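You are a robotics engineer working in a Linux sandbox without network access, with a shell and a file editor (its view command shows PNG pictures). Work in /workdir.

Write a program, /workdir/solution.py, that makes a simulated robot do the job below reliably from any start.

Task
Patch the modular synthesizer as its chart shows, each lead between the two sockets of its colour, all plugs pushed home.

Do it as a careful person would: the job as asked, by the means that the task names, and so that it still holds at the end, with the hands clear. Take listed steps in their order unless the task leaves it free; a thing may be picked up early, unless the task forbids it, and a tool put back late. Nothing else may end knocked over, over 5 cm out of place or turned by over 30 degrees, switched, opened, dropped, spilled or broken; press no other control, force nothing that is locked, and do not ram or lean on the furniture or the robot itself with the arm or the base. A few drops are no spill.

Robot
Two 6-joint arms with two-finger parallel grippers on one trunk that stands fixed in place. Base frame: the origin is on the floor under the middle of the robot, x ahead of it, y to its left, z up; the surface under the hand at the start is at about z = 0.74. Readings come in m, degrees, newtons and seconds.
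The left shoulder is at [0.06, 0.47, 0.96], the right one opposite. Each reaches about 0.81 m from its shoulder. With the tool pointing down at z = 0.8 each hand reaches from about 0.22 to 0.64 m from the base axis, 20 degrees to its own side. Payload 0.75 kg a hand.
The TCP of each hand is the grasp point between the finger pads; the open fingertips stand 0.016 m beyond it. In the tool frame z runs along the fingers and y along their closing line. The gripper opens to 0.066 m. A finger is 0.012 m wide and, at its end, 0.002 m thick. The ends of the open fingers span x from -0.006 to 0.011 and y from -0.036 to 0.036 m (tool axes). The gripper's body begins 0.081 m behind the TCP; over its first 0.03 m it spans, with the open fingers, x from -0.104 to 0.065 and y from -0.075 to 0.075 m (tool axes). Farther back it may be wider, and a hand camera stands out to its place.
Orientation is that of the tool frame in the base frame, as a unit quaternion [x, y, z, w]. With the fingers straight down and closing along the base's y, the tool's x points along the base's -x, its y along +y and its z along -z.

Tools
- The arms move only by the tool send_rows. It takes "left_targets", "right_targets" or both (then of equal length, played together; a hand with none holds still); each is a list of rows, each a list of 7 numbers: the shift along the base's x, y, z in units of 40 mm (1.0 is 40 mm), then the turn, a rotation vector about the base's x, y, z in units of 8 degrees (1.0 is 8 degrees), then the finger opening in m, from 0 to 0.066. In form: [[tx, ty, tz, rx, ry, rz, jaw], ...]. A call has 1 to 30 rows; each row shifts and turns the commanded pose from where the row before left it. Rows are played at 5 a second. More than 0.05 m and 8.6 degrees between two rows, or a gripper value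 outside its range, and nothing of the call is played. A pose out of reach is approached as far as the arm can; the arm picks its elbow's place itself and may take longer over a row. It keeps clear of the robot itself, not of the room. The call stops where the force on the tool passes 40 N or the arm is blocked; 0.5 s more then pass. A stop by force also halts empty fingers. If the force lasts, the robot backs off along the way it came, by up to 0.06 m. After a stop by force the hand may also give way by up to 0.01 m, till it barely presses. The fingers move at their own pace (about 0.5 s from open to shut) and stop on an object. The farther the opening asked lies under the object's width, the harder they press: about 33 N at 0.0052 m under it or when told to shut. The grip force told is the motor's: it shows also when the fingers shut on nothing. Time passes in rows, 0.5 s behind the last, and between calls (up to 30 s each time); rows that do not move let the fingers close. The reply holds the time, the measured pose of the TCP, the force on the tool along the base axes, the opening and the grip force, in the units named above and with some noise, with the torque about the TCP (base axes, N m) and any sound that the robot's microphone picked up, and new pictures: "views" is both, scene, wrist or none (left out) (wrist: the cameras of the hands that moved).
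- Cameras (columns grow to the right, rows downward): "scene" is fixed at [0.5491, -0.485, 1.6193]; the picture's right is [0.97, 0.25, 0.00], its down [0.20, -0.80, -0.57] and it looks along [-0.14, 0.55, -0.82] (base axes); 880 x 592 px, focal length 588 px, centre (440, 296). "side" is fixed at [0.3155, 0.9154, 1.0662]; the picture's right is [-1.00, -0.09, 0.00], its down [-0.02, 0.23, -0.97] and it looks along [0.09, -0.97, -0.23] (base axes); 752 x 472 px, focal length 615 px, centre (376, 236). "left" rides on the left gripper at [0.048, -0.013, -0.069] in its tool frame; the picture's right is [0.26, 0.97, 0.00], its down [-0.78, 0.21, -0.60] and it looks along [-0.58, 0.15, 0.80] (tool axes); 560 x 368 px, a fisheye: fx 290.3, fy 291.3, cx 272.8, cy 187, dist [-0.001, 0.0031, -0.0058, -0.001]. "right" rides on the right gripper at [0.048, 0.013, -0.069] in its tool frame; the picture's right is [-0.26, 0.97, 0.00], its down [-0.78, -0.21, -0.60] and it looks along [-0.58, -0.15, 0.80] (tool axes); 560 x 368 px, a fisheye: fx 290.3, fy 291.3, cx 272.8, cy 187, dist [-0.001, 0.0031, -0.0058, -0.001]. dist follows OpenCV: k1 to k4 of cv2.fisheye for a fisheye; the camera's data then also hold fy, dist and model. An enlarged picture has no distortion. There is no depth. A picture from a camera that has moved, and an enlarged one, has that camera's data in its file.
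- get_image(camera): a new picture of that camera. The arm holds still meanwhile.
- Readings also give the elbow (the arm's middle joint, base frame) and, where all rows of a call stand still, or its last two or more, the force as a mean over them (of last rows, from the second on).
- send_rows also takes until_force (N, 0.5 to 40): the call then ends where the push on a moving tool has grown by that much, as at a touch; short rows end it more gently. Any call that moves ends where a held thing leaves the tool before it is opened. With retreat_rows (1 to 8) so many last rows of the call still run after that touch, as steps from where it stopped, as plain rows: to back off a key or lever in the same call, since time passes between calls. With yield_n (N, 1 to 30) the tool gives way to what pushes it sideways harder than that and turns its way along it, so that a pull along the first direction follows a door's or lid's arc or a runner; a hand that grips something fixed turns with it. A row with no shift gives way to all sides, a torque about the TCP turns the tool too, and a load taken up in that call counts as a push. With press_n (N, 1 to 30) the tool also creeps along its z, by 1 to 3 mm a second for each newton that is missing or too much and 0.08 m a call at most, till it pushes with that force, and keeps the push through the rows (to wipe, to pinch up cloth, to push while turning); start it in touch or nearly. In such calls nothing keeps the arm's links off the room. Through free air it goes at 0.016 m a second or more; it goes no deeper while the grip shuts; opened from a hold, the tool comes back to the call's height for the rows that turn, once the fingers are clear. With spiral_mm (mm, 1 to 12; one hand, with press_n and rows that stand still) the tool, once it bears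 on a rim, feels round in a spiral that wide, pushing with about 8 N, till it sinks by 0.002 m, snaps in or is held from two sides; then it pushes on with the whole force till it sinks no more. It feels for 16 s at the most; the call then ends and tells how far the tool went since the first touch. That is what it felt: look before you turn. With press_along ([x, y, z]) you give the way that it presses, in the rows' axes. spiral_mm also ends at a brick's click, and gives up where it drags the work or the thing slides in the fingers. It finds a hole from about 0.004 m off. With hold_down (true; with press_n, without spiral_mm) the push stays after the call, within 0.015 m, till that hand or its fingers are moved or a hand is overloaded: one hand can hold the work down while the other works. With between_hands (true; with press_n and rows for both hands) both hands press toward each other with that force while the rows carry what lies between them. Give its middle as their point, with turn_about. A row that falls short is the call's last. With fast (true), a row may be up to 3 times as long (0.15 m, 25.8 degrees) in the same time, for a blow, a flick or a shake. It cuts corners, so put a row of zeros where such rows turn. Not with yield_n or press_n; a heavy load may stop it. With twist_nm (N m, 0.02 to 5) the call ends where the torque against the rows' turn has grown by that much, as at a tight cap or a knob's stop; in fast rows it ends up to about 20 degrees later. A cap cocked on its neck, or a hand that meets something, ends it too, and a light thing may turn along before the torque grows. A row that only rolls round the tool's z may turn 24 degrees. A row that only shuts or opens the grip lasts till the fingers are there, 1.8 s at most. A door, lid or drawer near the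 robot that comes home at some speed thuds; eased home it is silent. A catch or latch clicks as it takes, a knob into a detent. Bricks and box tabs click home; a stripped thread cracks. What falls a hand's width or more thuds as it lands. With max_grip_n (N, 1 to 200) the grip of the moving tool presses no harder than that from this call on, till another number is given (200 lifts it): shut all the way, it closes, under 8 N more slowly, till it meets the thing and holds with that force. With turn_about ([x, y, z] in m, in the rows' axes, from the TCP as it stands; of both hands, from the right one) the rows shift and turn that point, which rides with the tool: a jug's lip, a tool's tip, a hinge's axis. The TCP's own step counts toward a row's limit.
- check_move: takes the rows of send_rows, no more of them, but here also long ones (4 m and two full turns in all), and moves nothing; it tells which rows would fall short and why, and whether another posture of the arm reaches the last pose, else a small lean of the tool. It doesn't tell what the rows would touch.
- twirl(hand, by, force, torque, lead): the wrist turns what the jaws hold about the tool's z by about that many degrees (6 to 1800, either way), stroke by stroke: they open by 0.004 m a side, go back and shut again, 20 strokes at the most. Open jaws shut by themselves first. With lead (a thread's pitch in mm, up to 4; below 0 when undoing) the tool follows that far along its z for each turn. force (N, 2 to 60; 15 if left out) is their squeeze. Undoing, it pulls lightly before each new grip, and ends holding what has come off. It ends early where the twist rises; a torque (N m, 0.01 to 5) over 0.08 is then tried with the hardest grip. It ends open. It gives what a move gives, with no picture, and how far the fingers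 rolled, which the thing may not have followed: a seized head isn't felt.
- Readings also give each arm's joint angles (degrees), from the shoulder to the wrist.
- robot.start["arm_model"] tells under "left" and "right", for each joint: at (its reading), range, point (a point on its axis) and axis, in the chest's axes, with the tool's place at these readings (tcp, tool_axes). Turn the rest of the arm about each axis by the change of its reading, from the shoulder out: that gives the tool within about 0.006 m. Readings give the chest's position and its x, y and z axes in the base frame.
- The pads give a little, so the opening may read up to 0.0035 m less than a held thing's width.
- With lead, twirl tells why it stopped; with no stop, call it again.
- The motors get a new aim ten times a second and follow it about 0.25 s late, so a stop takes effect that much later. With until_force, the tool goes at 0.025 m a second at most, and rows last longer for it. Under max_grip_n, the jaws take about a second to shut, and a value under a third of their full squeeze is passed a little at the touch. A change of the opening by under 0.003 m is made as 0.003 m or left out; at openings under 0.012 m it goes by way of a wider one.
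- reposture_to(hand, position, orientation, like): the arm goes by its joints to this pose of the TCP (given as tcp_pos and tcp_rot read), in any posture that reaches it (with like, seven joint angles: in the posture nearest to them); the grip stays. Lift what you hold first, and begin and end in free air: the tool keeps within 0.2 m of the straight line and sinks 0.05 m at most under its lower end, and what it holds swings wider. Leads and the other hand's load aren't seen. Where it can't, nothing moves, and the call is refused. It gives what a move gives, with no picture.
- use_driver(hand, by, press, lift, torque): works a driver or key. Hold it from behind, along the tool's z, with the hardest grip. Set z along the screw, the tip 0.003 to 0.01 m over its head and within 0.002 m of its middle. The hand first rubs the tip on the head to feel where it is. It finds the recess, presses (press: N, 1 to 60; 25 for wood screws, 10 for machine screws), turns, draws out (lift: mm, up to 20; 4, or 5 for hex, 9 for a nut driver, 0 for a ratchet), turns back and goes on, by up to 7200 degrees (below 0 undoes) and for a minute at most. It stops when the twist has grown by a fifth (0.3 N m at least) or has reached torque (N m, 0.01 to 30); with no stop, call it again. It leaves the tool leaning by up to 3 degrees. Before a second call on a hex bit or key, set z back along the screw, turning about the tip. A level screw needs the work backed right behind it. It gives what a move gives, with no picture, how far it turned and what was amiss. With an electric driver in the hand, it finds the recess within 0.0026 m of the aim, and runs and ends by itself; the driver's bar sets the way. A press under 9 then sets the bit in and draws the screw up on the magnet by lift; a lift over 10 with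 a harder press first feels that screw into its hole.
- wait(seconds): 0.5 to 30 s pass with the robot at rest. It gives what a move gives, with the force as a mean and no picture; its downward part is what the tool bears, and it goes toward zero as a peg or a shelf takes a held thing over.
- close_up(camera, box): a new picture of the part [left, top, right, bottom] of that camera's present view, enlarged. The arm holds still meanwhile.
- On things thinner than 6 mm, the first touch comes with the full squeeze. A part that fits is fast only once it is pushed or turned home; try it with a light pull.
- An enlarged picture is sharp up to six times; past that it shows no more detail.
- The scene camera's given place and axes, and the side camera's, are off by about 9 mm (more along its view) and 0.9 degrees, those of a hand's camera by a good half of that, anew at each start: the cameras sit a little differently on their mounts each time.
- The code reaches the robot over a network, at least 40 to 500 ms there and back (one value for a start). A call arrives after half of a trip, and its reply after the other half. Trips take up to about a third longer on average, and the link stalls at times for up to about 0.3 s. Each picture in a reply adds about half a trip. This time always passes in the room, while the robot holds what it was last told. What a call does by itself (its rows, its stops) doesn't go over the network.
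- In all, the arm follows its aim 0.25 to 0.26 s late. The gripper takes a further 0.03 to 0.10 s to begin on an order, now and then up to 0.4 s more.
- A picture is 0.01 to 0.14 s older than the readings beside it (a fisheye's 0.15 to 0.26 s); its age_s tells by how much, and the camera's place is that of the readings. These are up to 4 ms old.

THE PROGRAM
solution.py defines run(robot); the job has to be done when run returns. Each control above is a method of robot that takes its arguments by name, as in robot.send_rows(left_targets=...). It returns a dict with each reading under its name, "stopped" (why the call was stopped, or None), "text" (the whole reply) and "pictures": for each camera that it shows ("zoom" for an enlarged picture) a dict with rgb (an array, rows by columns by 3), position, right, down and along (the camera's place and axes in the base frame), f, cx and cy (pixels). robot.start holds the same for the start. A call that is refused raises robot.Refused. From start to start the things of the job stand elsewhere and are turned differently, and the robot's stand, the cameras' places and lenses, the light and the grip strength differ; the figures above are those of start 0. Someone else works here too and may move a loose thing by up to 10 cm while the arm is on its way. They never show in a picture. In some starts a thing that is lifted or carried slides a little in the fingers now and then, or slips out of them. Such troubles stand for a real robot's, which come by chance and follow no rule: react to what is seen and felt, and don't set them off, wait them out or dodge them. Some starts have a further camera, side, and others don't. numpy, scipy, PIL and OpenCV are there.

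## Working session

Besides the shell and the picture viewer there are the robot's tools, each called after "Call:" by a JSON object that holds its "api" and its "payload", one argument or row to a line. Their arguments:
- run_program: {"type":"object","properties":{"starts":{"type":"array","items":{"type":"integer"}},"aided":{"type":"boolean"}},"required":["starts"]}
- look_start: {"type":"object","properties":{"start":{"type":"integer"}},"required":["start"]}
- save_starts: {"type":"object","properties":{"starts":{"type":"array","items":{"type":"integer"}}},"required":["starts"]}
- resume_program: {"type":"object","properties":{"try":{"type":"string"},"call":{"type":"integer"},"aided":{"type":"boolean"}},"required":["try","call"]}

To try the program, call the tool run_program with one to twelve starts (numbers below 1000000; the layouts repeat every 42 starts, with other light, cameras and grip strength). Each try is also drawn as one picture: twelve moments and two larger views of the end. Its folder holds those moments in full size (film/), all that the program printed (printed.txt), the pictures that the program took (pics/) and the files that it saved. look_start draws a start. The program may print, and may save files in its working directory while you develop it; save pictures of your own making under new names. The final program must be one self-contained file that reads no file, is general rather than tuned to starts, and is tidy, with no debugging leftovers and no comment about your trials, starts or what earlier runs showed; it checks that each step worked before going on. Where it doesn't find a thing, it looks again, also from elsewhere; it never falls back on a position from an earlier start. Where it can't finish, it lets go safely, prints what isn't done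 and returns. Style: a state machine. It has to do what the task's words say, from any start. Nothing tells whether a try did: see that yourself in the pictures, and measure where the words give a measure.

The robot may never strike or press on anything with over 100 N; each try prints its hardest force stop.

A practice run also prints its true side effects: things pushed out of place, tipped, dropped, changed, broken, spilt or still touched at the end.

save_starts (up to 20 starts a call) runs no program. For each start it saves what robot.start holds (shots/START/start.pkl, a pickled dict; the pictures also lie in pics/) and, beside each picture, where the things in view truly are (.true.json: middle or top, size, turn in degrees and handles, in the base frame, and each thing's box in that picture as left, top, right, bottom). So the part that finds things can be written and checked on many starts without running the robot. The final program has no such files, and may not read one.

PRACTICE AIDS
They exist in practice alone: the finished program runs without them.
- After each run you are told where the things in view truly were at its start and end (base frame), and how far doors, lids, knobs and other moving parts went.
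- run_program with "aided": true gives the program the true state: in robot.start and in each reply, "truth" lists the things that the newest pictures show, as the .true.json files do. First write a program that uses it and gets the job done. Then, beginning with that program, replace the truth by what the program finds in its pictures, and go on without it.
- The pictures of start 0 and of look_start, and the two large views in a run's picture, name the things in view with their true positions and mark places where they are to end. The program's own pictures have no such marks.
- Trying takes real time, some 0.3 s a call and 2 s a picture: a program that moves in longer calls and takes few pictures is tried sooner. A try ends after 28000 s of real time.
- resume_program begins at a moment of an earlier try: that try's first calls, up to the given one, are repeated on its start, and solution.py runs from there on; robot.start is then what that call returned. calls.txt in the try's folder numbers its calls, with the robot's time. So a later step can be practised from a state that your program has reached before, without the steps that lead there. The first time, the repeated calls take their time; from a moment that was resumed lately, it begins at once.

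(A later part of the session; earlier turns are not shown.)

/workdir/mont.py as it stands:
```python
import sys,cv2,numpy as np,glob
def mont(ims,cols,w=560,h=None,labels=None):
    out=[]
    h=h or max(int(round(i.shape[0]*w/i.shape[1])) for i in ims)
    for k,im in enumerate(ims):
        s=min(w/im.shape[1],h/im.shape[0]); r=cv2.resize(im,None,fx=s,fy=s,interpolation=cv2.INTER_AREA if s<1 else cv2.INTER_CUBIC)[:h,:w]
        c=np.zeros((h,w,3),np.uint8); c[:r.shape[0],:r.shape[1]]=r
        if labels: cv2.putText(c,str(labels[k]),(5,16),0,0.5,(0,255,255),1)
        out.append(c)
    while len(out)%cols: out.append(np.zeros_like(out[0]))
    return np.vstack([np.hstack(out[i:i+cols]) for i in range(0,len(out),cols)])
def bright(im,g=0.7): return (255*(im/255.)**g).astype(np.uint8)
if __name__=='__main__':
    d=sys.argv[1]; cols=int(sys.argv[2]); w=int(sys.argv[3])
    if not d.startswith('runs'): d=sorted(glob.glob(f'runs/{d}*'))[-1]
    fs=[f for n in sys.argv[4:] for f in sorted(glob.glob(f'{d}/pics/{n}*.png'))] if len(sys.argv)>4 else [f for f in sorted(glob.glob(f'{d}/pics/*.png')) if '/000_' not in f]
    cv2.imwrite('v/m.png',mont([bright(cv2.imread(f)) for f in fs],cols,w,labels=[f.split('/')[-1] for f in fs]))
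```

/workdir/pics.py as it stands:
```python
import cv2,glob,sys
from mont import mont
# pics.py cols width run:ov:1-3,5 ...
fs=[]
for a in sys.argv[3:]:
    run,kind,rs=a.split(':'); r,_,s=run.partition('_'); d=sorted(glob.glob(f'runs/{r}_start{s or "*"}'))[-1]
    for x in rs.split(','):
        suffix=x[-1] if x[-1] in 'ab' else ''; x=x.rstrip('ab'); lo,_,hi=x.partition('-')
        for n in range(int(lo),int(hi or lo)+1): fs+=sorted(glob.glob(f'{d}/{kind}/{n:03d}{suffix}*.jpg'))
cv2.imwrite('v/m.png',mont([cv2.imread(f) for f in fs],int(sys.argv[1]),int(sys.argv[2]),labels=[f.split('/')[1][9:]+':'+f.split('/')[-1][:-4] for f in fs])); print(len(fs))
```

```bash
cd /workdir && cat src/k_job.py
```

```text
LEAD_PATIENCE, JOB_PATIENCE = 16, 45  # setbacks after which a lead, or the whole job, is given up
AIM_SHIFTS = vec(-5, -12, 2, -5, -18, 9, -12, 2) / 10000  # tries at a hole, along the view, where sight is least sure


class Job(Worker):
    """The state machine: each state is a method that does one step and returns the next state.

    One hand, the helper, holds a lead up by the pin of one plug. The other, the inserter, catches the hanging
    plug by its barrel and pushes it home, then takes the second plug from the helper and pushes that home.
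    """

    def __init__(self, robot):
        super().__init__(robot)
        self.refusal = robot.Refused
        self.surveyed = False
        self.leads = []
        self.unchecked = False  # whether the plugs need a look, for a hand may have pulled at a cord
        self.heard, self.proud, self.pressed = set(), set(), []  # sockets whose plugs snapped, are not home, were pushed again
        self.setbacks = 0

    def run(self, state=None):
        state = state or self.calibrate
        while state:
            try:
                state = self.step(state)
            except (Setback, self.refusal) as setback:
                print(f"{state.__name__}: {setback}")
                self.unchecked |= isinstance(setback, Blocked)
                state = self.recover

    def step(self, state):
        return state()

    def open_sockets(self, lead=None):
        return [socket for socket in (lead or self.lead).sockets if socket not in self.room.seated]

    def to_press(self):
        return [socket for socket in sorted(self.proud) if self.pressed.count(socket) < 2]

    def calibrate(self):
        """Find where each hand's camera truly sits, from its view of its own fingertips."""
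        self.park(*self.hands)
        for hand in self.hands:
            views = []
            for opening in (OPEN, 0.03):
                self.rig.grip(hand, opening)
                self.rig.wait(0.5)
                views.append((self.rig.picture(hand, (110, 40, 450, 340)), hand.pose, hand.width))
            hand.lens_shift, merit = camera_offset(views)
            hand.gains = white_balance(views[0][0].rgb)
            note("lens", hand.lens_shift * 1e3, f"{merit:.2f}", hand.gains)
            self.rig.grip(hand, OPEN)
        return self.survey

    def survey(self):
        """Look at the panel from several sides: that gives its place and the errors of the joints' readings."""
        target, views = vec(0.43, -0.04, PANEL_Z), []
        panel, count = find_rings(self.rig.overview(target, 0.3))
        note("overview", count, panel.p * 1e3)
        target[:2] = panel.p[:2] if count >= 12 else target[:2]
        for hand in self.hands[::-1]:
            wanted = len(views) + 4
            for turned, tilt, roll in ((0, 15, 0), (-45, 20, 20), (45, 20, -20), (0, 40, 0), (-25, 30, -15), (25, 30, 15), (0, 25, 0)):
                pose = plan_view(hand, target, 0.26, turned, tilt, roll)
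                if pose and len(views) < wanted:
                    self.travel({hand: pose})
                    panel, count = find_rings(self.rig.picture(hand, (40, 0, 520, 280)))
                    note("view", hand.name, turned, tilt, count)
                    if count >= 9 and not views:
                        target = panel.p
                    if count >= 14:
                        views.append((hand, hand.q - hand.offsets, hand.pose.inverse() @ panel))
                        self.room.panel = solve_offsets(views, self.hands)
                        target = self.room.panel.p
            self.park(hand)
            if len(views) < wanted - 2:
                raise Setback(f"the {hand.name} camera does not find the sockets")
        note("survey", self.room.panel.p * 1e3, heading_of(self.room.panel.R[:, 0]), *[np.degrees(h.offsets) for h in self.hands])
        self.surveyed = True
        return self.decide

    def read_chart(self):
        """Read which sockets each colour joins; a reading counts if it finds every colour on just two."""
        target = self.room.panel.p + (0.28, 0.04, 0.04)
        for (distance, part, tilt), hand in itertools.product(((0.38, 0.5, 40), (0.34, 0.2, 45), (0.42, 0.8, 50)), self.hands):
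            pose = plan_view(hand, target, distance, -part * bearing(hand, target), tilt)
            if not pose:
                continue
            self.travel({hand: pose})
            camera = self.rig.picture(hand, (60, 0, 500, 300))
            self.park(hand)
            chart, merit = find_chart(camera, hand.gains, self.room.panel)
            marked = read_dots(camera, chart)
            note("chart", f"{merit:.2f}", chart.p * 1e3, marked)
            if merit > 0.3:
                self.room.chart, target = chart, chart.p
                if "unclear" not in marked and all(len(pair) == 2 for pair in marked.values()):
                    self.leads = [Lead(colour, pair) for colour, pair in marked.items()]
                    return self.decide
        raise Setback("the chart cannot be read")

    def choose_lead(self):
        """Choose the next lead so that the patched cords will be least in the way of those that follow.

        One that was put down or dropped goes first, for it lies on top; one that cannot be picked up goes later.
        """
        leads = {lead.pair: lead for lead in self.leads if self.open_sockets(lead) and lead.setbacks < LEAD_PATIENCE}
        if not leads:
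            return self.finish
        ways = plan_order(self.room, self.hands, list(leads))
        delays = {pair: 2 * lead.misses - 8 * lead.lifted + 20 * len(self.open_sockets(lead)) for pair, lead in leads.items()}
        ways.sort(key=lambda way: way[0] + delays[way[1]])
        lead = self.lead = leads[ways[0][1]]
        lead.ways = {hand: (cost, sockets) for cost, pair, hand, sockets in ways[::-1] if pair == lead.pair}
        seated = [socket for socket in lead.pair if socket in self.room.seated]
        self.planner.anchor = over_socket(self.room.panel, seated[0], 0, 0) if seated else None
        return self.pick

    def decide(self):
        """Choose the next step from what is known and what the hands hold."""
        lead, anchor, holding = self.lead, self.planner.anchor, any(hand.hold for hand in self.hands)
        if self.setbacks >= JOB_PATIENCE:
            return self.lay_down if holding else self.finish
        if lead and lead.standing:
            return self.push_home if lead.inserter.hold or self.rig.snapped else self.regrip
        if not holding and self.room.seated and not anchor and (self.unchecked or self.to_press()):
            return self.check_plugs if self.unchecked else self.press_again
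        if not holding:
            return self.survey if not self.surveyed else self.choose_lead if self.leads else self.read_chart
        if lead.setbacks >= LEAD_PATIENCE or not self.surveyed or (lead.streak >= 4 and not anchor):
            return self.lay_down
        helper = self.other(lead.inserter)
        if lead.inserter.hold and (helper.hold or anchor) and self.grip_serves():
            return self.insert
        return self.hand_back if not helper.hold else self.hand_over if anchor else self.catch

    def best_seating(self, held=None):
        """The least cost of filling the next socket with this grip or any, and the lean and the posture that go with it."""
        anchor = self.planner.anchor
        seating = Seating(self.room, self.lead.inserter, self.open_sockets()[0], held)
        costs = seating.cost(self.room.arches(), anchor and anchor.p)
        best = np.unravel_index(costs.argmin(), costs.shape)
        return costs[best], lean_of(held) if held else LEANS[best[0]], seating.postures[0][best]

    def grip_serves(self):
        hand = self.lead.inserter
        fingertips = hand.held.local(vec(FINGER_X, 0, FINGER_TIP))
        return (hand.hold == "barrel" and 12 < lean_of(hand.held) < 50 and -0.024 < fingertips[2] < -0.0045
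                and self.best_seating(hand.held)[0] < self.best_seating()[0] + 10)

    def loose_plugs(self, sight):
        """The plugs that lie on the table or the panel and have not proved decoys, with their merits."""
        found = [entry for floor in (TABLE_Z, PANEL_Z)[:1 + (self.lead.setbacks > 0)] for entry in sight.lying(floor + BARREL_RADIUS)]
        return [(plug, merit) for plug, merit in found if not self.room.hides(plug.p, sight.eye)
                and self.room.gap(beads(plug.p, plug.ahead(-PLUG_BACK).p, 3, 0.0)) < 0.025]

    def find_lead(self):
        """Look for the lead's loose plugs: where they were last seen, then all round the box and on it."""
        lead, spots = self.lead, [(x, side * 0.25) for x in (-0.11, 0.02, 0.15) for side in (1, -1)]
        spots += [(-0.16, 0), (0, 0), (0.18, 0)] + [(x, side * 0.4) for x in (-0.08, 0.08) for side in (1, -1)]
        places = [self.room.panel.world(vec(x, y, TABLE_Z - PANEL_Z)) for x, y in spots]
        places = [(place, True) for place in ([] if lead.last_seen is None else [lead.last_seen]) + places]
        while places:
            place, roughly = places.pop(0)
            hand = min(self.hands, key=lambda hand: norm(place - hand.arm.shoulder))
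            pose = plan_view(hand, place, 0.29, *CHANCE.uniform(-12, 12, 1) * min(lead.setbacks, 3))
            if not pose:
                continue
            hand.jaw = OPEN
            self.park(self.other(hand))
            self.travel({hand: pose})
            camera = self.rig.picture(hand, (40, 0, 520, 300))
            for other in self.leads:
                if other.last_seen is None and other is not lead:
                    other.last_seen = next((plug.p for plug, _ in self.loose_plugs(Sight(camera, hand, other.colour))), None)
            sight = Sight(camera, hand, lead.colour)
            found = [(plug, merit) for plug, merit in self.loose_plugs(sight) if near_any(plug.p, lead.decoys, 0.03) < 1.5][:2]
            note("lying", *[np.r_[plug.p * 1e3, heading_of(plug.z), merit * 100] for plug, merit in found])
            if found and roughly and norm(found[0][0].p - place) > 0.1:
                places.insert(0, (found[0][0].p, False))
            elif found:
                return sight, found
        lead.decoys = []
        raise Setback(f"the {lead.colour} lead is nowhere to be seen")

    def pick(self):
        """Lift the lead by one plug: the helper takes a pin, or else the inserter a barrel."""
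        self.lead.misses += 1
        lead, plans, (sight, found) = self.lead, [], self.find_lead()
        for (plug, merit), hand, part in itertools.product(found, self.hands, ("pin", "barrel")):
            goal, faults, dislike = plan_pick(self.room, sight, hand, plug, part)
            inserter = hand if part == "barrel" else self.other(hand)
            dislike += 2 * faults + 5 * over(0.8 - merit) + 3 * (part == "barrel") + 4 * near_any(plug.p, lead.decoys, 0.03)
            if faults < 15:
                plans.append((dislike + lead.ways[inserter][0], inserter, hand, part, plug, goal, faults))
        if not plans:
            lead.decoys += [plug.p for plug, _ in found]
            raise Setback(f"the {lead.colour} lead lies out of reach")
        _, lead.inserter, hand, part, plug, goal, faults = min(plans, key=lambda plan: plan[0])
        lead.sockets, lead.last_seen = lead.ways[lead.inserter][1], plug.p
        lead.decoys.append(plug.p)
        note("pick", hand.name, part, faults, "inserter", lead.inserter.name, lead.sockets)
        self.park(self.other(hand))
        hand.jaw = PICK_OPENING[part]
        self.travel({hand: goal.ahead(-0.055)})
        self.take(hand, plug, part, lambda seen: off_the_ground(following(goal, plug, seen), seen, part), (0.055, 0.02))
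        lead.lifted, lead.misses, lead.streak, lead.decoys, lead.tried = True, 0, 0, [], []
        self.rig.go(hand, within_reach(hand, hand.pose.shifted(0.05 * UP)))
        if not self.planner.anchor:
            self.rig.go(hand, within_reach(hand, hand.pose.shifted(vec(over(SAFE_X - hand.pose.p[0]), 0, 0.27))), speed=0.7)
        self.inspect(hand)
        return self.decide

    def hand_back(self):
        """The inserter holds the plug at an angle that does not serve: the helper takes it by the pin."""
        self.pass_plug(self.lead.inserter, self.other(self.lead.inserter))
        return self.decide

    def hand_over(self):
        """The inserter takes the second plug from the helper, at the lean that its socket asks for."""
        self.pass_plug(self.other(self.lead.inserter), self.lead.inserter, self.best_seating()[1])
        return self.decide

    def hang_lead(self):
        """Bring the hands to where the inserter faces the hanging plug; if it holds that plug, it lets it hang."""
        lead, catcher, holder = self.lead, self.lead.inserter, self.other(self.lead.inserter)
        _, lean, onward = self.best_seating()
        hold, plug, faults = plan_catch(self.planner, holder, catcher, lean, onward, lead.tried)
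        note("catch", faults, hold.p * 1e3, plug.p * 1e3, heading_of(-plug.R[:, 0]), lean)
        goal = catching(plug, lean, SIDE[catcher.name])
        lead.tried.append(goal.ahead(-Arm.HAND).p)
        catcher.jaw = catcher.jaw if catcher.hold else OPEN
        self.travel({catcher: before(goal, plug, 0.1), holder: hold}, 0.6)
        if catcher.hold:
            self.rig.go(catcher, before(goal, plug, 0.025))
            catcher.hold = None
            self.rig.grip(catcher, OPEN)
            self.rig.go(catcher, before(goal, plug, 0.1))
        return plug, lean

    def catch(self):
        """The inserter takes the hanging plug by its barrel, at the lean that its socket asks for."""
        hand, (expected, lean) = self.lead.inserter, self.hang_lead()
        plug = self.find_hanging(hand, expected)
        side = np.sign(plug.z @ expected.R[:, 1] + 0.025 * SIDE[hand.name])  # the cord bulges to the other side
        note("side", side * SIDE[hand.name])
        aim = functools.partial(following, catching(expected, lean, side), expected)
        self.rig.go(hand, before(aim(plug), expected, 0.1), before(aim(plug), expected, 0.04))
        self.take(hand, self.watch(hand, plug), "barrel", aim)
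        self.rig.go(hand, before(hand.pose, expected, 0.1))
        self.inspect(hand)
        if not self.grip_serves():
            raise Setback("the plug sits askew in the fingers")
        self.lead.tried = []
        return self.decide

    def lay_down(self):
        """Put the lead down, to begin afresh with it or to leave it."""
        if all(hand.hold for hand in self.hands):
            with contextlib.suppress(Setback):
                self.hang_lead()
        hand, *others = sorted((hand for hand in self.hands if hand.hold), key=lambda hand: hand is self.lead.inserter)
        with contextlib.suppress(Setback):
            for other in others:
                self.let_go(other)
            self.park(self.other(hand))
            if not self.planner.anchor:
                spot = vec(0.4, self.room.panel.p[1] + 0.26 * SIDE[hand.name], TABLE_Z + 0.06)
                high = Pose(spot + 0.28 * UP, tool(bearing(hand, spot), 10))
                beyond = (spot - hanging_spot(high @ hand.held)) * (1, 1, 0) + (0.1, 0, 0)
                self.travel({hand: within_reach(hand, high.shifted(beyond))}, 0.6)
                self.rig.go(hand, Pose(spot, high.R), speed=0.6)
            drops = -np.arange(0, 0.3, 0.005)[:, None] * UP
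            plug, q = hand.plug.shifted(drops), hand.arm.posture(hand.pose.shifted(drops))
            gaps = np.minimum(self.room.gap(body(hand, q)), self.room.gap(beads(plug.ahead(PIN_LENGTH).p, plug.ahead(-PLUG_BACK).p, 3, 0.007)))
            self.rig.go(hand, hand.pose.shifted(drops[np.argmax((gaps < 0.008) | (hand.arm.strain(q, 8) > 0))]))
        self.lead.last_seen = hand.plug.p
        self.let_go(hand)
        return self.decide

    def insert(self):
        """Carry the plug to its socket, and down beside it past the other cords; the helper comes along with the other plug."""
        lead, socket, panel = self.lead, self.open_sockets()[0], self.room.panel
        hand, helper, aside = lead.inserter, self.other(lead.inserter), plan_descent(self.room, socket, len(lead.shunned))
        lead.heading, waiting, faults = plan_insertion(self.planner, hand, helper, socket, aside, lead.shunned)
        lead.shunned.append(lead.heading)
        note("insert", socket, faults, "heading", lead.heading, (waiting.p - panel.world(SOCKETS[socket])) * 1e3, "aside", aside * 1e3)
        if not helper.hold:
            self.park(helper)
        hover = over_socket(panel, socket, lead.heading, HOVER).shifted(aside)
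        self.travel({hand: hover @ hand.held.inverse()} | ({helper: waiting} if helper.hold else {}), 0.8)
        self.inspect(hand)
        if not self.grip_serves():
            raise Setback("the plug has shifted in the fingers")
        self.rig.go(hand, hover.ahead(HOVER - PIN_LENGTH - 0.018) @ hand.held.inverse())
        self.rig.snapped = False
        return self.find_hole

    def find_hole(self):
        """Lower the pin onto the socket by sight; where it lands on the rim, lift it and aim again."""
        lead, socket, panel = self.lead, self.open_sockets()[0], self.room.panel
        hand, most_rings = lead.inserter, 0

        def aim(height):
            return over_socket(panel, socket, lead.heading, PIN_LENGTH + height).shifted(aside) @ hand.held.inverse()

        for attempt, aside in enumerate(np.outer(AIM_SHIFTS, compass(lead.heading))):
            for height in (0.018, 0.01) if attempt == 0 else (0.01,):
                self.rig.go(hand, hand.pose.shifted(over(aim(0.004).p[2] - hand.pose.p[2]) * UP), aim(height))
                panel, tip, rings = self.sight_socket(hand, panel, socket)
                most_rings = max(most_rings, rings)
            if most_rings < 0.3:
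                self.surveyed = bool(self.room.seated) or lead.streak == 0
                raise Setback("the socket cannot be seen")
            self.rig.go(hand, aim(0.003), aim(-0.005), speed=0.3)
            for _ in range(4):
                above = tip[2]
                panel, tip, _ = self.sight_socket(hand, panel, socket)
                stuck = tip[2] > above - 0.001
                if norm(tip[:2]) > np.interp(-tip[2], (0.001, 0.002, 0.006, 0.012), (0.0017, 0.0035, 0.0035, 0.006)) or (stuck and tip[2] > -0.0065):
                    break
                if stuck or tip[2] < -0.011:
                    if len(lead.shunned) < 4 and self.cord_at_pin(hand):
                        raise Setback("another cord lies under the plug")
                    lead.standing, lead.streak = panel, 0
                    return self.push_home
                self.rig.go(hand, hand.pose.shifted((-0.016 - tip[2] if tip[2] < -0.003 else -0.005) * UP))
        raise Setback("the pin does not find the hole")

    def push_home(self):
        """Push the plug that stands in its socket till it is heard to snap home, and let go."""
        lead, hand, socket = self.lead, self.lead.inserter, self.open_sockets()[0]
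        spot = lead.standing.world(SOCKETS[socket])
        upright = hand.pose.shifted((spot - hand.plug.ahead(-0.02).p) * (1, 1, 0))
        for force in (17, 20, 23, 26, 28, 30):
            if not self.rig.snapped and hand.plug.p[2] > spot[2] - 0.004:
                with contextlib.suppress(Blocked):
                    self.rig.push_down(hand, upright.shifted((hand.pose.p - upright.p) * UP), force)
                note("push", force, (hand.plug.p - spot) * 1e3, int(self.rig.snapped))
        self.rig.go(hand, hand.pose)
        if self.rig.snapped:
            self.heard.add(socket)
        if socket not in self.heard and lead.streak < 4:
            self.let_go(hand, 0.03)
            raise Setback("the plug has not snapped home")
        moved = (spot - self.room.panel.world(SOCKETS[socket])) * (1, 1, 0)
        self.room.panel = self.room.panel.shifted(moved * ramp(norm(moved), 0.005, 0.009))  # the box itself may have been pushed
        self.room.seated[socket], lead.standing, lead.shunned, lead.streak = lead.colour, None, [], 0
        self.planner.anchor = over_socket(self.room.panel, socket, 0, 0) if self.open_sockets() else None
        self.unchecked |= socket not in self.heard or socket in self.proud or not any(map(self.open_sockets, self.leads))
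        self.let_go(hand, 0.03)
        self.climb(hand, -0.1 * hand.pose.z)
        return self.decide

    def regrip(self):
        """Take the plug that stands in its socket by the barrel again; if a cord may hold it up, comb that out first."""
        lead, hand = self.lead, self.lead.inserter
        guess = over_socket(lead.standing, self.open_sockets()[0], lead.heading, 0.006)
        plug, merit = self.sight(hand, guess.p, 0.05, guess.p[2] - 0.007).settle(guess, vec(0.0015, 0.0015, 0.006, 2, 2))
        note("standing", (plug.p - guess.p) * 1e3 + 6 * UP, f"{merit:.2f}")
        if merit < FAINT or lead.streak > 8:
            lead.standing = None
            raise Setback("the plug is no longer in its socket")
        goal = Pose(plug.p, tool(lead.heading)) @ grip_on("barrel", lean_of(hand.held)).inverse()
        if 0 < lead.streak < 5 and abs(plug.p[2] - guess.p[2]) < 0.004:
            self.comb(hand, vec(*plug.p[:2], guess.p[2] - 0.006), goal.R, -(-1) ** lead.streak * compass(lead.heading))
        self.take(hand, plug, "barrel", functools.partial(following, goal, plug))
        return self.push_home

    def check_plugs(self):
        """Look from both sides whether a plug stands higher than those around it; a plug snaps only the first time."""
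        rises = {socket: [] for socket in self.room.seated}
        for hand in self.hands:
            hand.jaw, pose = OPEN, plan_view(hand, self.room.panel.p, 0.33, 0, 30)
            if pose:
                self.park(self.other(hand))
                self.travel({hand: pose})
                heights = {socket: height for socket in rises if (height := self.height_of(hand, socket)) is not None}
                for socket, height in heights.items():
                    around = sorted(heights, key=lambda other: norm(SOCKETS[other] - SOCKETS[socket]))[:7]
                    rises[socket].append(height - np.quantile([heights[other] for other in around], 0.5, method="lower"))
        note("rises", *[f"{s}" + "/".join(f"{1e3 * r:.1f}" for r in seen) for s, seen in rises.items()])
        self.proud = {socket for socket, seen in rises.items() if min(seen, default=0) > 0.002 or socket not in self.heard}
        self.unchecked = False
        return self.decide

    def press_again(self):
        """Go to a plug that is not home, from the side that the cords leave free."""
        socket = self.to_press()[0]
        lead = self.lead = next(lead for lead in self.leads if socket in lead.pair)
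        far_end = self.room.panel.world(SOCKETS[lead.pair[lead.pair[0] == socket]])
        self.pressed.append(socket)
        hand, lean, lead.heading = plan_press(self.room, self.hands, socket, far_end)
        guess, hand.held = over_socket(self.room.panel, socket, lead.heading, 0.003), grip_on("barrel", lean)
        hand.jaw, goal = 0.026, guess @ hand.held.inverse()
        self.park(self.other(hand))
        self.travel({hand: within_reach(hand, goal.ahead(-0.13))})
        self.rig.go(hand, goal.ahead(-0.04))
        plug, merit = self.sight(hand, guess.p, 0.05, PANEL_Z - 0.002).find(guess, 0.01, 0.01, 5)
        note("press", socket, hand.name, lead.heading, (plug.p - guess.p) * 1e3, f"{merit:.2f}")
        if merit < GLIMPSED:
            raise Setback("the plug cannot be seen in its socket")
        del self.room.seated[socket]
        lead.inserter, lead.standing, lead.streak, self.rig.snapped = hand, self.room.panel.shifted(plug.p - guess.p), 0, False
        return self.regrip

    def recover(self):
        """Draw back from whatever went wrong, and start again from what the hands hold."""
        self.setbacks += 1
        if self.setbacks > JOB_PATIENCE + 3:
            return self.finish
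        if self.lead:
            self.lead.setbacks += 1
            self.lead.streak += 1
        for hand in self.hands:
            with contextlib.suppress(Setback, self.refusal):
                if not hand.hold and hand.jaw < OPEN:
                    self.let_go(hand, 0.03)
                if hand.pose.p[2] < PANEL_Z + HOVER and not (self.lead and self.lead.standing and hand is self.lead.inserter):
                    self.climb(hand, min(PANEL_Z + HOVER + 0.02 - hand.pose.p[2], 0.07) * UP)
        return self.decide

    def finish(self):
        """Take the hands away, and tell what is not done."""
        for hand in self.hands * 2:
            with contextlib.suppress(Setback, self.refusal):
                if hand.hold:
                    self.let_go(hand)
                self.park(hand)
        undone = [] if self.leads else ["the chart is not read"]
        undone += [f"the {lead.colour} lead is not patched" for lead in self.leads if self.open_sockets(lead)]
        undone += [f"a {colour} plug is not home" for socket, colour in self.room.seated.items() if socket in self.proud]
        print("Not done: " + "; ".join(undone) if undone else "All leads are patched.")
```

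```bash
cd /workdir && python3 pics.py 3 560 039_54:ov:84-92 && ls v/m.png
```

```text
7
v/m.png
```

```bash
cd /workdir && cat src/j_work.py
```

```text
class Lead:
    """A lead of the chart, and how the work on it stands."""

    def __init__(self, colour, pair):
        self.colour, self.pair = colour, tuple(sorted(pair))
        self.sockets = self.pair  # in the order in which they are to be filled
        self.ways = {}  # for each hand as the inserter: the cost and the order of the sockets
        self.inserter = None
        self.last_seen = None
        self.lifted, self.misses = False, 0  # whether it has been picked up, and the failed tries since
        self.decoys = []  # places where a plug seemed to lie but could not be taken
        self.heading, self.shunned = None, []  # the inserting tool's heading, and those tried at this socket
        self.tried = []  # places at which the plug did not get from one hand to the other
        self.standing = None  # the panel's pose as the inserter sees it, while a plug stands in its socket
        self.setbacks, self.streak = 0, 0  # in all, and since it was last picked up or a plug went home


class Worker:
    """Moving, looking and gripping, as the states of the job use them."""

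    def __init__(self, robot):
        self.rig = Rig(robot)
        self.hands = self.rig.hands
        self.room = Room()
        self.planner = Planner(self.hands, self.room)
        self.lead = None

    def other(self, hand):
        return self.hands[self.hands[0] is hand]

    def travel(self, goals, speed=1.0):
        """Bring one or both tools to their poses by a clear route; if one is held back, return the way they came."""
        routes, faults = self.planner.routes({hand: hand.arm.posture(pose) for hand, pose in goals.items()})
        note("travel", faults) if faults > 3 else None
        if faults > 20:
            raise Setback("there is no clear route")
        try:
            self.rig.follow(routes, speed)
            for hand, goal in goals.items():
                if hand.pose.gap(goal)[0] > 0.025:
                    raise Blocked(f"the {hand.name} hand did not arrive")
        except Blocked:
            reached = {hand: length(hand.arm.forward(route).p - hand.pose.p).argmin() for hand, route in routes.items()}
            self.rig.follow({hand: np.vstack([hand.q, routes[hand][k::-1]]) for hand, k in reached.items()}, 0.6)
            raise

    def park(self, *hands):
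        goals = {hand: Pose((0.33, 0.33 * SIDE[hand.name], 1.02), tool(0, 5)) for hand in hands}
        if any(hand.pose.gap(goal)[0] > 0.03 for hand, goal in goals.items()):
            self.travel(goals)

    def sight(self, hand, point, radius, floor=0.0):
        other = self.other(hand)
        return Sight(self.rig.look(hand, point, radius), hand, self.lead.colour, other if other.hold else None, floor)

    def see(self, hand, guess, reach, depth, swing=20):
        """The likeliest plug near a guess and its merit, from a new picture."""
        return self.sight(hand, guess.ahead(-BARREL_LENGTH / 2).p, reach + 0.035).find(guess, reach, depth, swing)

    def see_held(self, hand, holder):
        """The plug in the other hand, however it has turned there."""
        sight, found = self.sight(hand, holder.plug.ahead(-0.005).p, 0.07), []
        for swing in (0, 35, -35, 70, -70, 100, -100):
            plug, merit = sight.find(holder.pose @ swivelled(holder.held, swing), 0.022, 0.025, 25)
            found.append((merit - 0.1 * (swing != 0), plug))
            if merit > SEEN:
                break
        merit, plug = max(found, key=lambda entry: entry[0])
        if merit < GLIMPSED:
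            raise Setback(f"the plug in the {holder.name} hand cannot be seen")
        return plug

    def inspect(self, hand, sight=None):
        """Measure how the held plug sits in the fingers. With no picture given, it may have turned far."""
        sigma, swings = ((0.001, 0.0005, 0.002, 1, 4), [0]) if sight else ((0.002, 0.0007, 0.003, 2, 6), [0, 18, -18, 36, -36])
        sight, found = sight or self.sight(hand, hand.plug.ahead(-0.01).p, 0.045), []
        for swing in swings:
            plug, merit = sight.settle(hand.pose @ swivelled(hand.held, swing), vec(*sigma))
            found.append((merit - 0.09 * (swing != 0), hand.pose.inverse() @ plug))
            if merit > SEEN:
                break
        merit, held = max(found, key=lambda entry: entry[0])
        hand.held = hand.held.toward(plug_pose(held.p, held.z, (0, 1, 0)), ramp(merit, -0.1, 0.15))
        note("held", hand.name, hand.held.p * 1e3, lean_of(hand.held), f"{merit:.2f}", hand.width * 1e3)

    def find_hanging(self, hand, expected):
        """See where a plug hangs; if that is far from where it should, the other hand brings it there."""
        holder = self.other(hand)
        for _ in range(3):
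            self.rig.wait(4)
            plug, merit = self.see(hand, expected, 0.06, 0.05, 30)
            if merit < PLAIN:
                plug, merit = max((plug, merit), self.see(hand, expected, 0.13, 0.1, 30), key=lambda fit: fit[1])
            note("hanging off by", (plug.p - expected.p) * 1e3, plug.z, f"{merit:.2f}")
            if merit < SEEN:
                raise Setback("the hanging plug cannot be seen")
            if norm(plug.p - expected.p) < 0.055:
                return plug
            self.travel({holder: within_reach(holder, holder.pose.shifted(0.8 * (expected.p - plug.p)))}, 0.4)
        raise Setback("the plug does not hang where it can be caught")

    def watch(self, hand, plug):
        """Wait till a hanging plug has stopped swinging, and tell where it hangs."""
        seen = []
        for _ in range(14):
            found, merit = self.see(hand, plug, 0.025, 0.025)
            if merit < GLIMPSED:
                raise Setback("the hanging plug is out of sight")
            seen = seen[-2:] + [found]
            places = np.array([found.ahead(GRIP_SPOT["barrel"]).p for found in seen])
            plug = plug_pose(places.mean(0), sum(found.z for found in seen)).ahead(-GRIP_SPOT["barrel"])
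            note("watch", (places[-1] - places.mean(0)) @ hand.eye.R * 1e3, f"{merit:.2f}")
            if len(seen) == 3 and length(places - places.mean(0)).max() < 0.002:
                break
            self.rig.wait(CHANCE.uniform(3, 5))
        return plug

    def take(self, hand, plug, part, aim, stops=()):
        """Close in on a plug, look by look, and grip that part of it; aim(plug) is the tool's pose for the grip."""
        seen, spot = plug, GRIP_SPOT[part]
        for back in (*stops, 0, 0, 0):
            self.rig.go(hand, aim(plug).ahead(-back))
            found, merit = self.see(hand, seen, 0.01 + back / 4, 0.012 + back / 5)
            if back > 0.03 and merit < (SEEN if self.lead.misses < 8 else GLIMPSED):
                raise Setback(f"the {self.lead.colour} plug is not where it was expected")
            if merit > GLIMPSED:
                seen = found
                plug = seen if back else plug.shifted(seen.ahead(spot).p - plug.ahead(spot).p)
            miss = np.abs(aim(plug).local(hand.pose.p))
            note("take", back * 1e3, aim(plug).local(hand.pose.p) * 1e3, f"{merit:.2f}")
            there = back == 0 and np.all(miss < (0.002, 0.003, 0.0018))
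            if there:
                break
        if not there or norm(hand.force) > 22:
            self.rig.go(hand, hand.pose)  # so that the fingers bear on nothing as they shut
        if np.any(miss > (0.005, 0.006, 0.004)):
            raise Setback(f"the {hand.name} hand does not get at the {part}")
        held = hand.pose.inverse() @ seen.ahead(spot)
        self.rig.grip(hand, 0, rows=2)
        low, high = (0.0038, 0.0075) if part == "pin" else (0.0105, 0.0145)
        note("width", hand.width * 1e3)
        if not low < hand.width < high:
            raise Setback(f"the {hand.name} hand missed the {part}")
        hand.hold, hand.held = part, plug_pose(held.p * (1, 0, 1), held.z * (1, 0, 1), (0, 1, 0)).ahead(-spot)

    def let_go(self, hand, back=0.055):
        hand.hold = None
        self.rig.grip(hand, 0.026)
        self.rig.go(hand, within_reach(hand, hand.pose.ahead(-back)))

    def pass_plug(self, giver, taker, lean=None):
        """Let the taker grip the free part of the plug that the giver holds, and the giver let go."""
        part = "barrel" if giver.hold == "pin" else "pin"
        self.inspect(giver)
        for _ in range(3):
            give, take, faults = plan_pass(self.planner, giver, taker, lean, self.lead.tried)
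            if faults > 20 and part == "barrel":
                give, take, faults = plan_pass(self.planner, giver, taker, 80, self.lead.tried)
            self.lead.tried.append(take.ahead(-Arm.HAND).p)
            note("pass", faults, (give @ giver.held).p * 1e3, (give @ giver.held).z)
            if faults > 30:
                raise Setback("there is no room to pass the plug")
            taker.jaw = 0.028
            self.travel({giver: give, taker: take.ahead(-0.055)}, 0.8)
            plug = self.see_held(taker, giver)
            turned = (lean_of(giver.pose.inverse() @ plug) - lean_of(giver.held) + 180) % 360 - 180
            note("seen off by", (plug.p - giver.plug.p) * 1e3, turned)
            if abs(turned) < 15:
                self.take(taker, plug, part, functools.partial(following, take, give @ giver.held), (0.02,))
                self.lead.tried = []
                self.let_go(giver)
                self.inspect(taker)
                return
            giver.held = swivelled(giver.held, turned)
        raise Setback("the plug keeps turning in the fingers")

    def sight_socket(self, hand, panel, socket):
        """Look at the held plug and the rings around it; returns the panel's pose and the tip's place from the socket."""
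        sight = self.sight(hand, hand.plug.p, 0.06, panel.world(SOCKETS[socket])[2] - 0.001)
        self.inspect(hand, sight)
        sight.floor = 0.0
        free = [other for other in SOCKETS if other not in self.room.seated]
        span = 0.024 if panel is self.room.panel else 0.009
        traced, rings = trace_rings(sight, panel, free, [hand.plug], hand.plug.ahead(PIN_LENGTH).p, span)
        panel = traced if rings > 0.3 else panel
        tip = hand.plug.ahead(PIN_LENGTH).p - panel.world(SOCKETS[socket])
        note("tip", tip * 1e3, "rings", rings, "panel", (panel.world(SOCKETS[socket]) - self.room.panel.world(SOCKETS[socket])) * 1e3)
        return panel, tip, rings

    def cord_at_pin(self, hand):
        """Whether another lead's cord lies at the held plug's pin, where the barrel would trap it; rings look like a white one."""
        sight = self.sight(hand, hand.plug.p, 0.03)
        patch = plane_points(plug_pose(hand.plug.ahead(0.006).p, sight.eye - hand.plug.p, hand.plug.z), 0.007, 0.005, 0.001)
        note("cord at pin", f"{sight.clutter(patch, 'white').mean():.2f}")
        return sight.clutter(patch, "white").mean() > 0.22

    def height_of(self, hand, socket):
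        """How high a plug seems to stand over its socket, or None if it is hidden."""
        home = over_socket(self.room.panel, socket, 0, 0)
        sight = Sight(self.rig.look(hand, home.ahead(-0.015).p, 0.04), hand, self.room.seated[socket], floor=PANEL_Z - 0.003)
        plug, merit = sight.settle(home, vec(0.002, 0.002, 0.004, 1, 1))
        shift, view = plug.ahead(-BARREL_LENGTH).p - home.ahead(-BARREL_LENGTH).p, home.ahead(-BARREL_LENGTH).p - sight.eye
        note("height", socket, shift * 1e3, 1e3 * (shift[2] - view[2] * (shift[:2] @ view[:2]) / (view[:2] @ view[:2])), f"{merit:.2f}")
        return shift[2] - view[2] * (shift[:2] @ view[:2]) / (view[:2] @ view[:2]) if merit > GLIMPSED else None

    def comb(self, hand, foot, axes, way):
        """Draw the open fingertips this way just over the panel, past the foot of a plug, to take a cord from under it."""
        first = Pose(foot + 0.001 * UP - 0.014 * way - axes @ vec(FINGER_X + FINGER_HALF, 0, FINGER_TIP), axes)
        self.rig.grip(hand, 0.021)
        self.rig.go(hand, first.ahead(-0.04), first, speed=0.5)
        note("comb", (hand.pose.p - first.p) * 1e3, hand.force)
        first = first.shifted((hand.pose.p[2] - first.p[2] + 0.002) * UP)
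        self.rig.go(hand, first, first.shifted(0.034 * way), speed=0.3)
        note("comb", (hand.pose.p - first.p - 0.034 * way) * 1e3, hand.force)
        self.let_go(hand, 0.03)

    def climb(self, hand, way):
        """Lift a hand this way from among the cords, step by step; where one catches on it, go back, turn and try again."""
        start = hand.pose
        for twist in (0, 25, -25, 50, -50):
            low = Pose(start.p, rot_z(math.radians(twist)) @ start.R)
            steps = [within_reach(hand, low.shifted(part * way)) for part in np.linspace(0, 1, 2 + int(norm(way) / 0.03))]
            if twist:
                self.rig.go(hand, start, steps[0])
            for step in steps[1:]:
                self.rig.go(hand, step)
                note("climb", twist, (step.p - hand.pose.p) * 1e3) if hand.pose.gap(step)[0] > 0.005 else None
                if hand.pose.gap(step)[0] > 0.01:
                    break
            else:
                return
        raise Blocked(f"the {hand.name} hand is caught in a cord")
```

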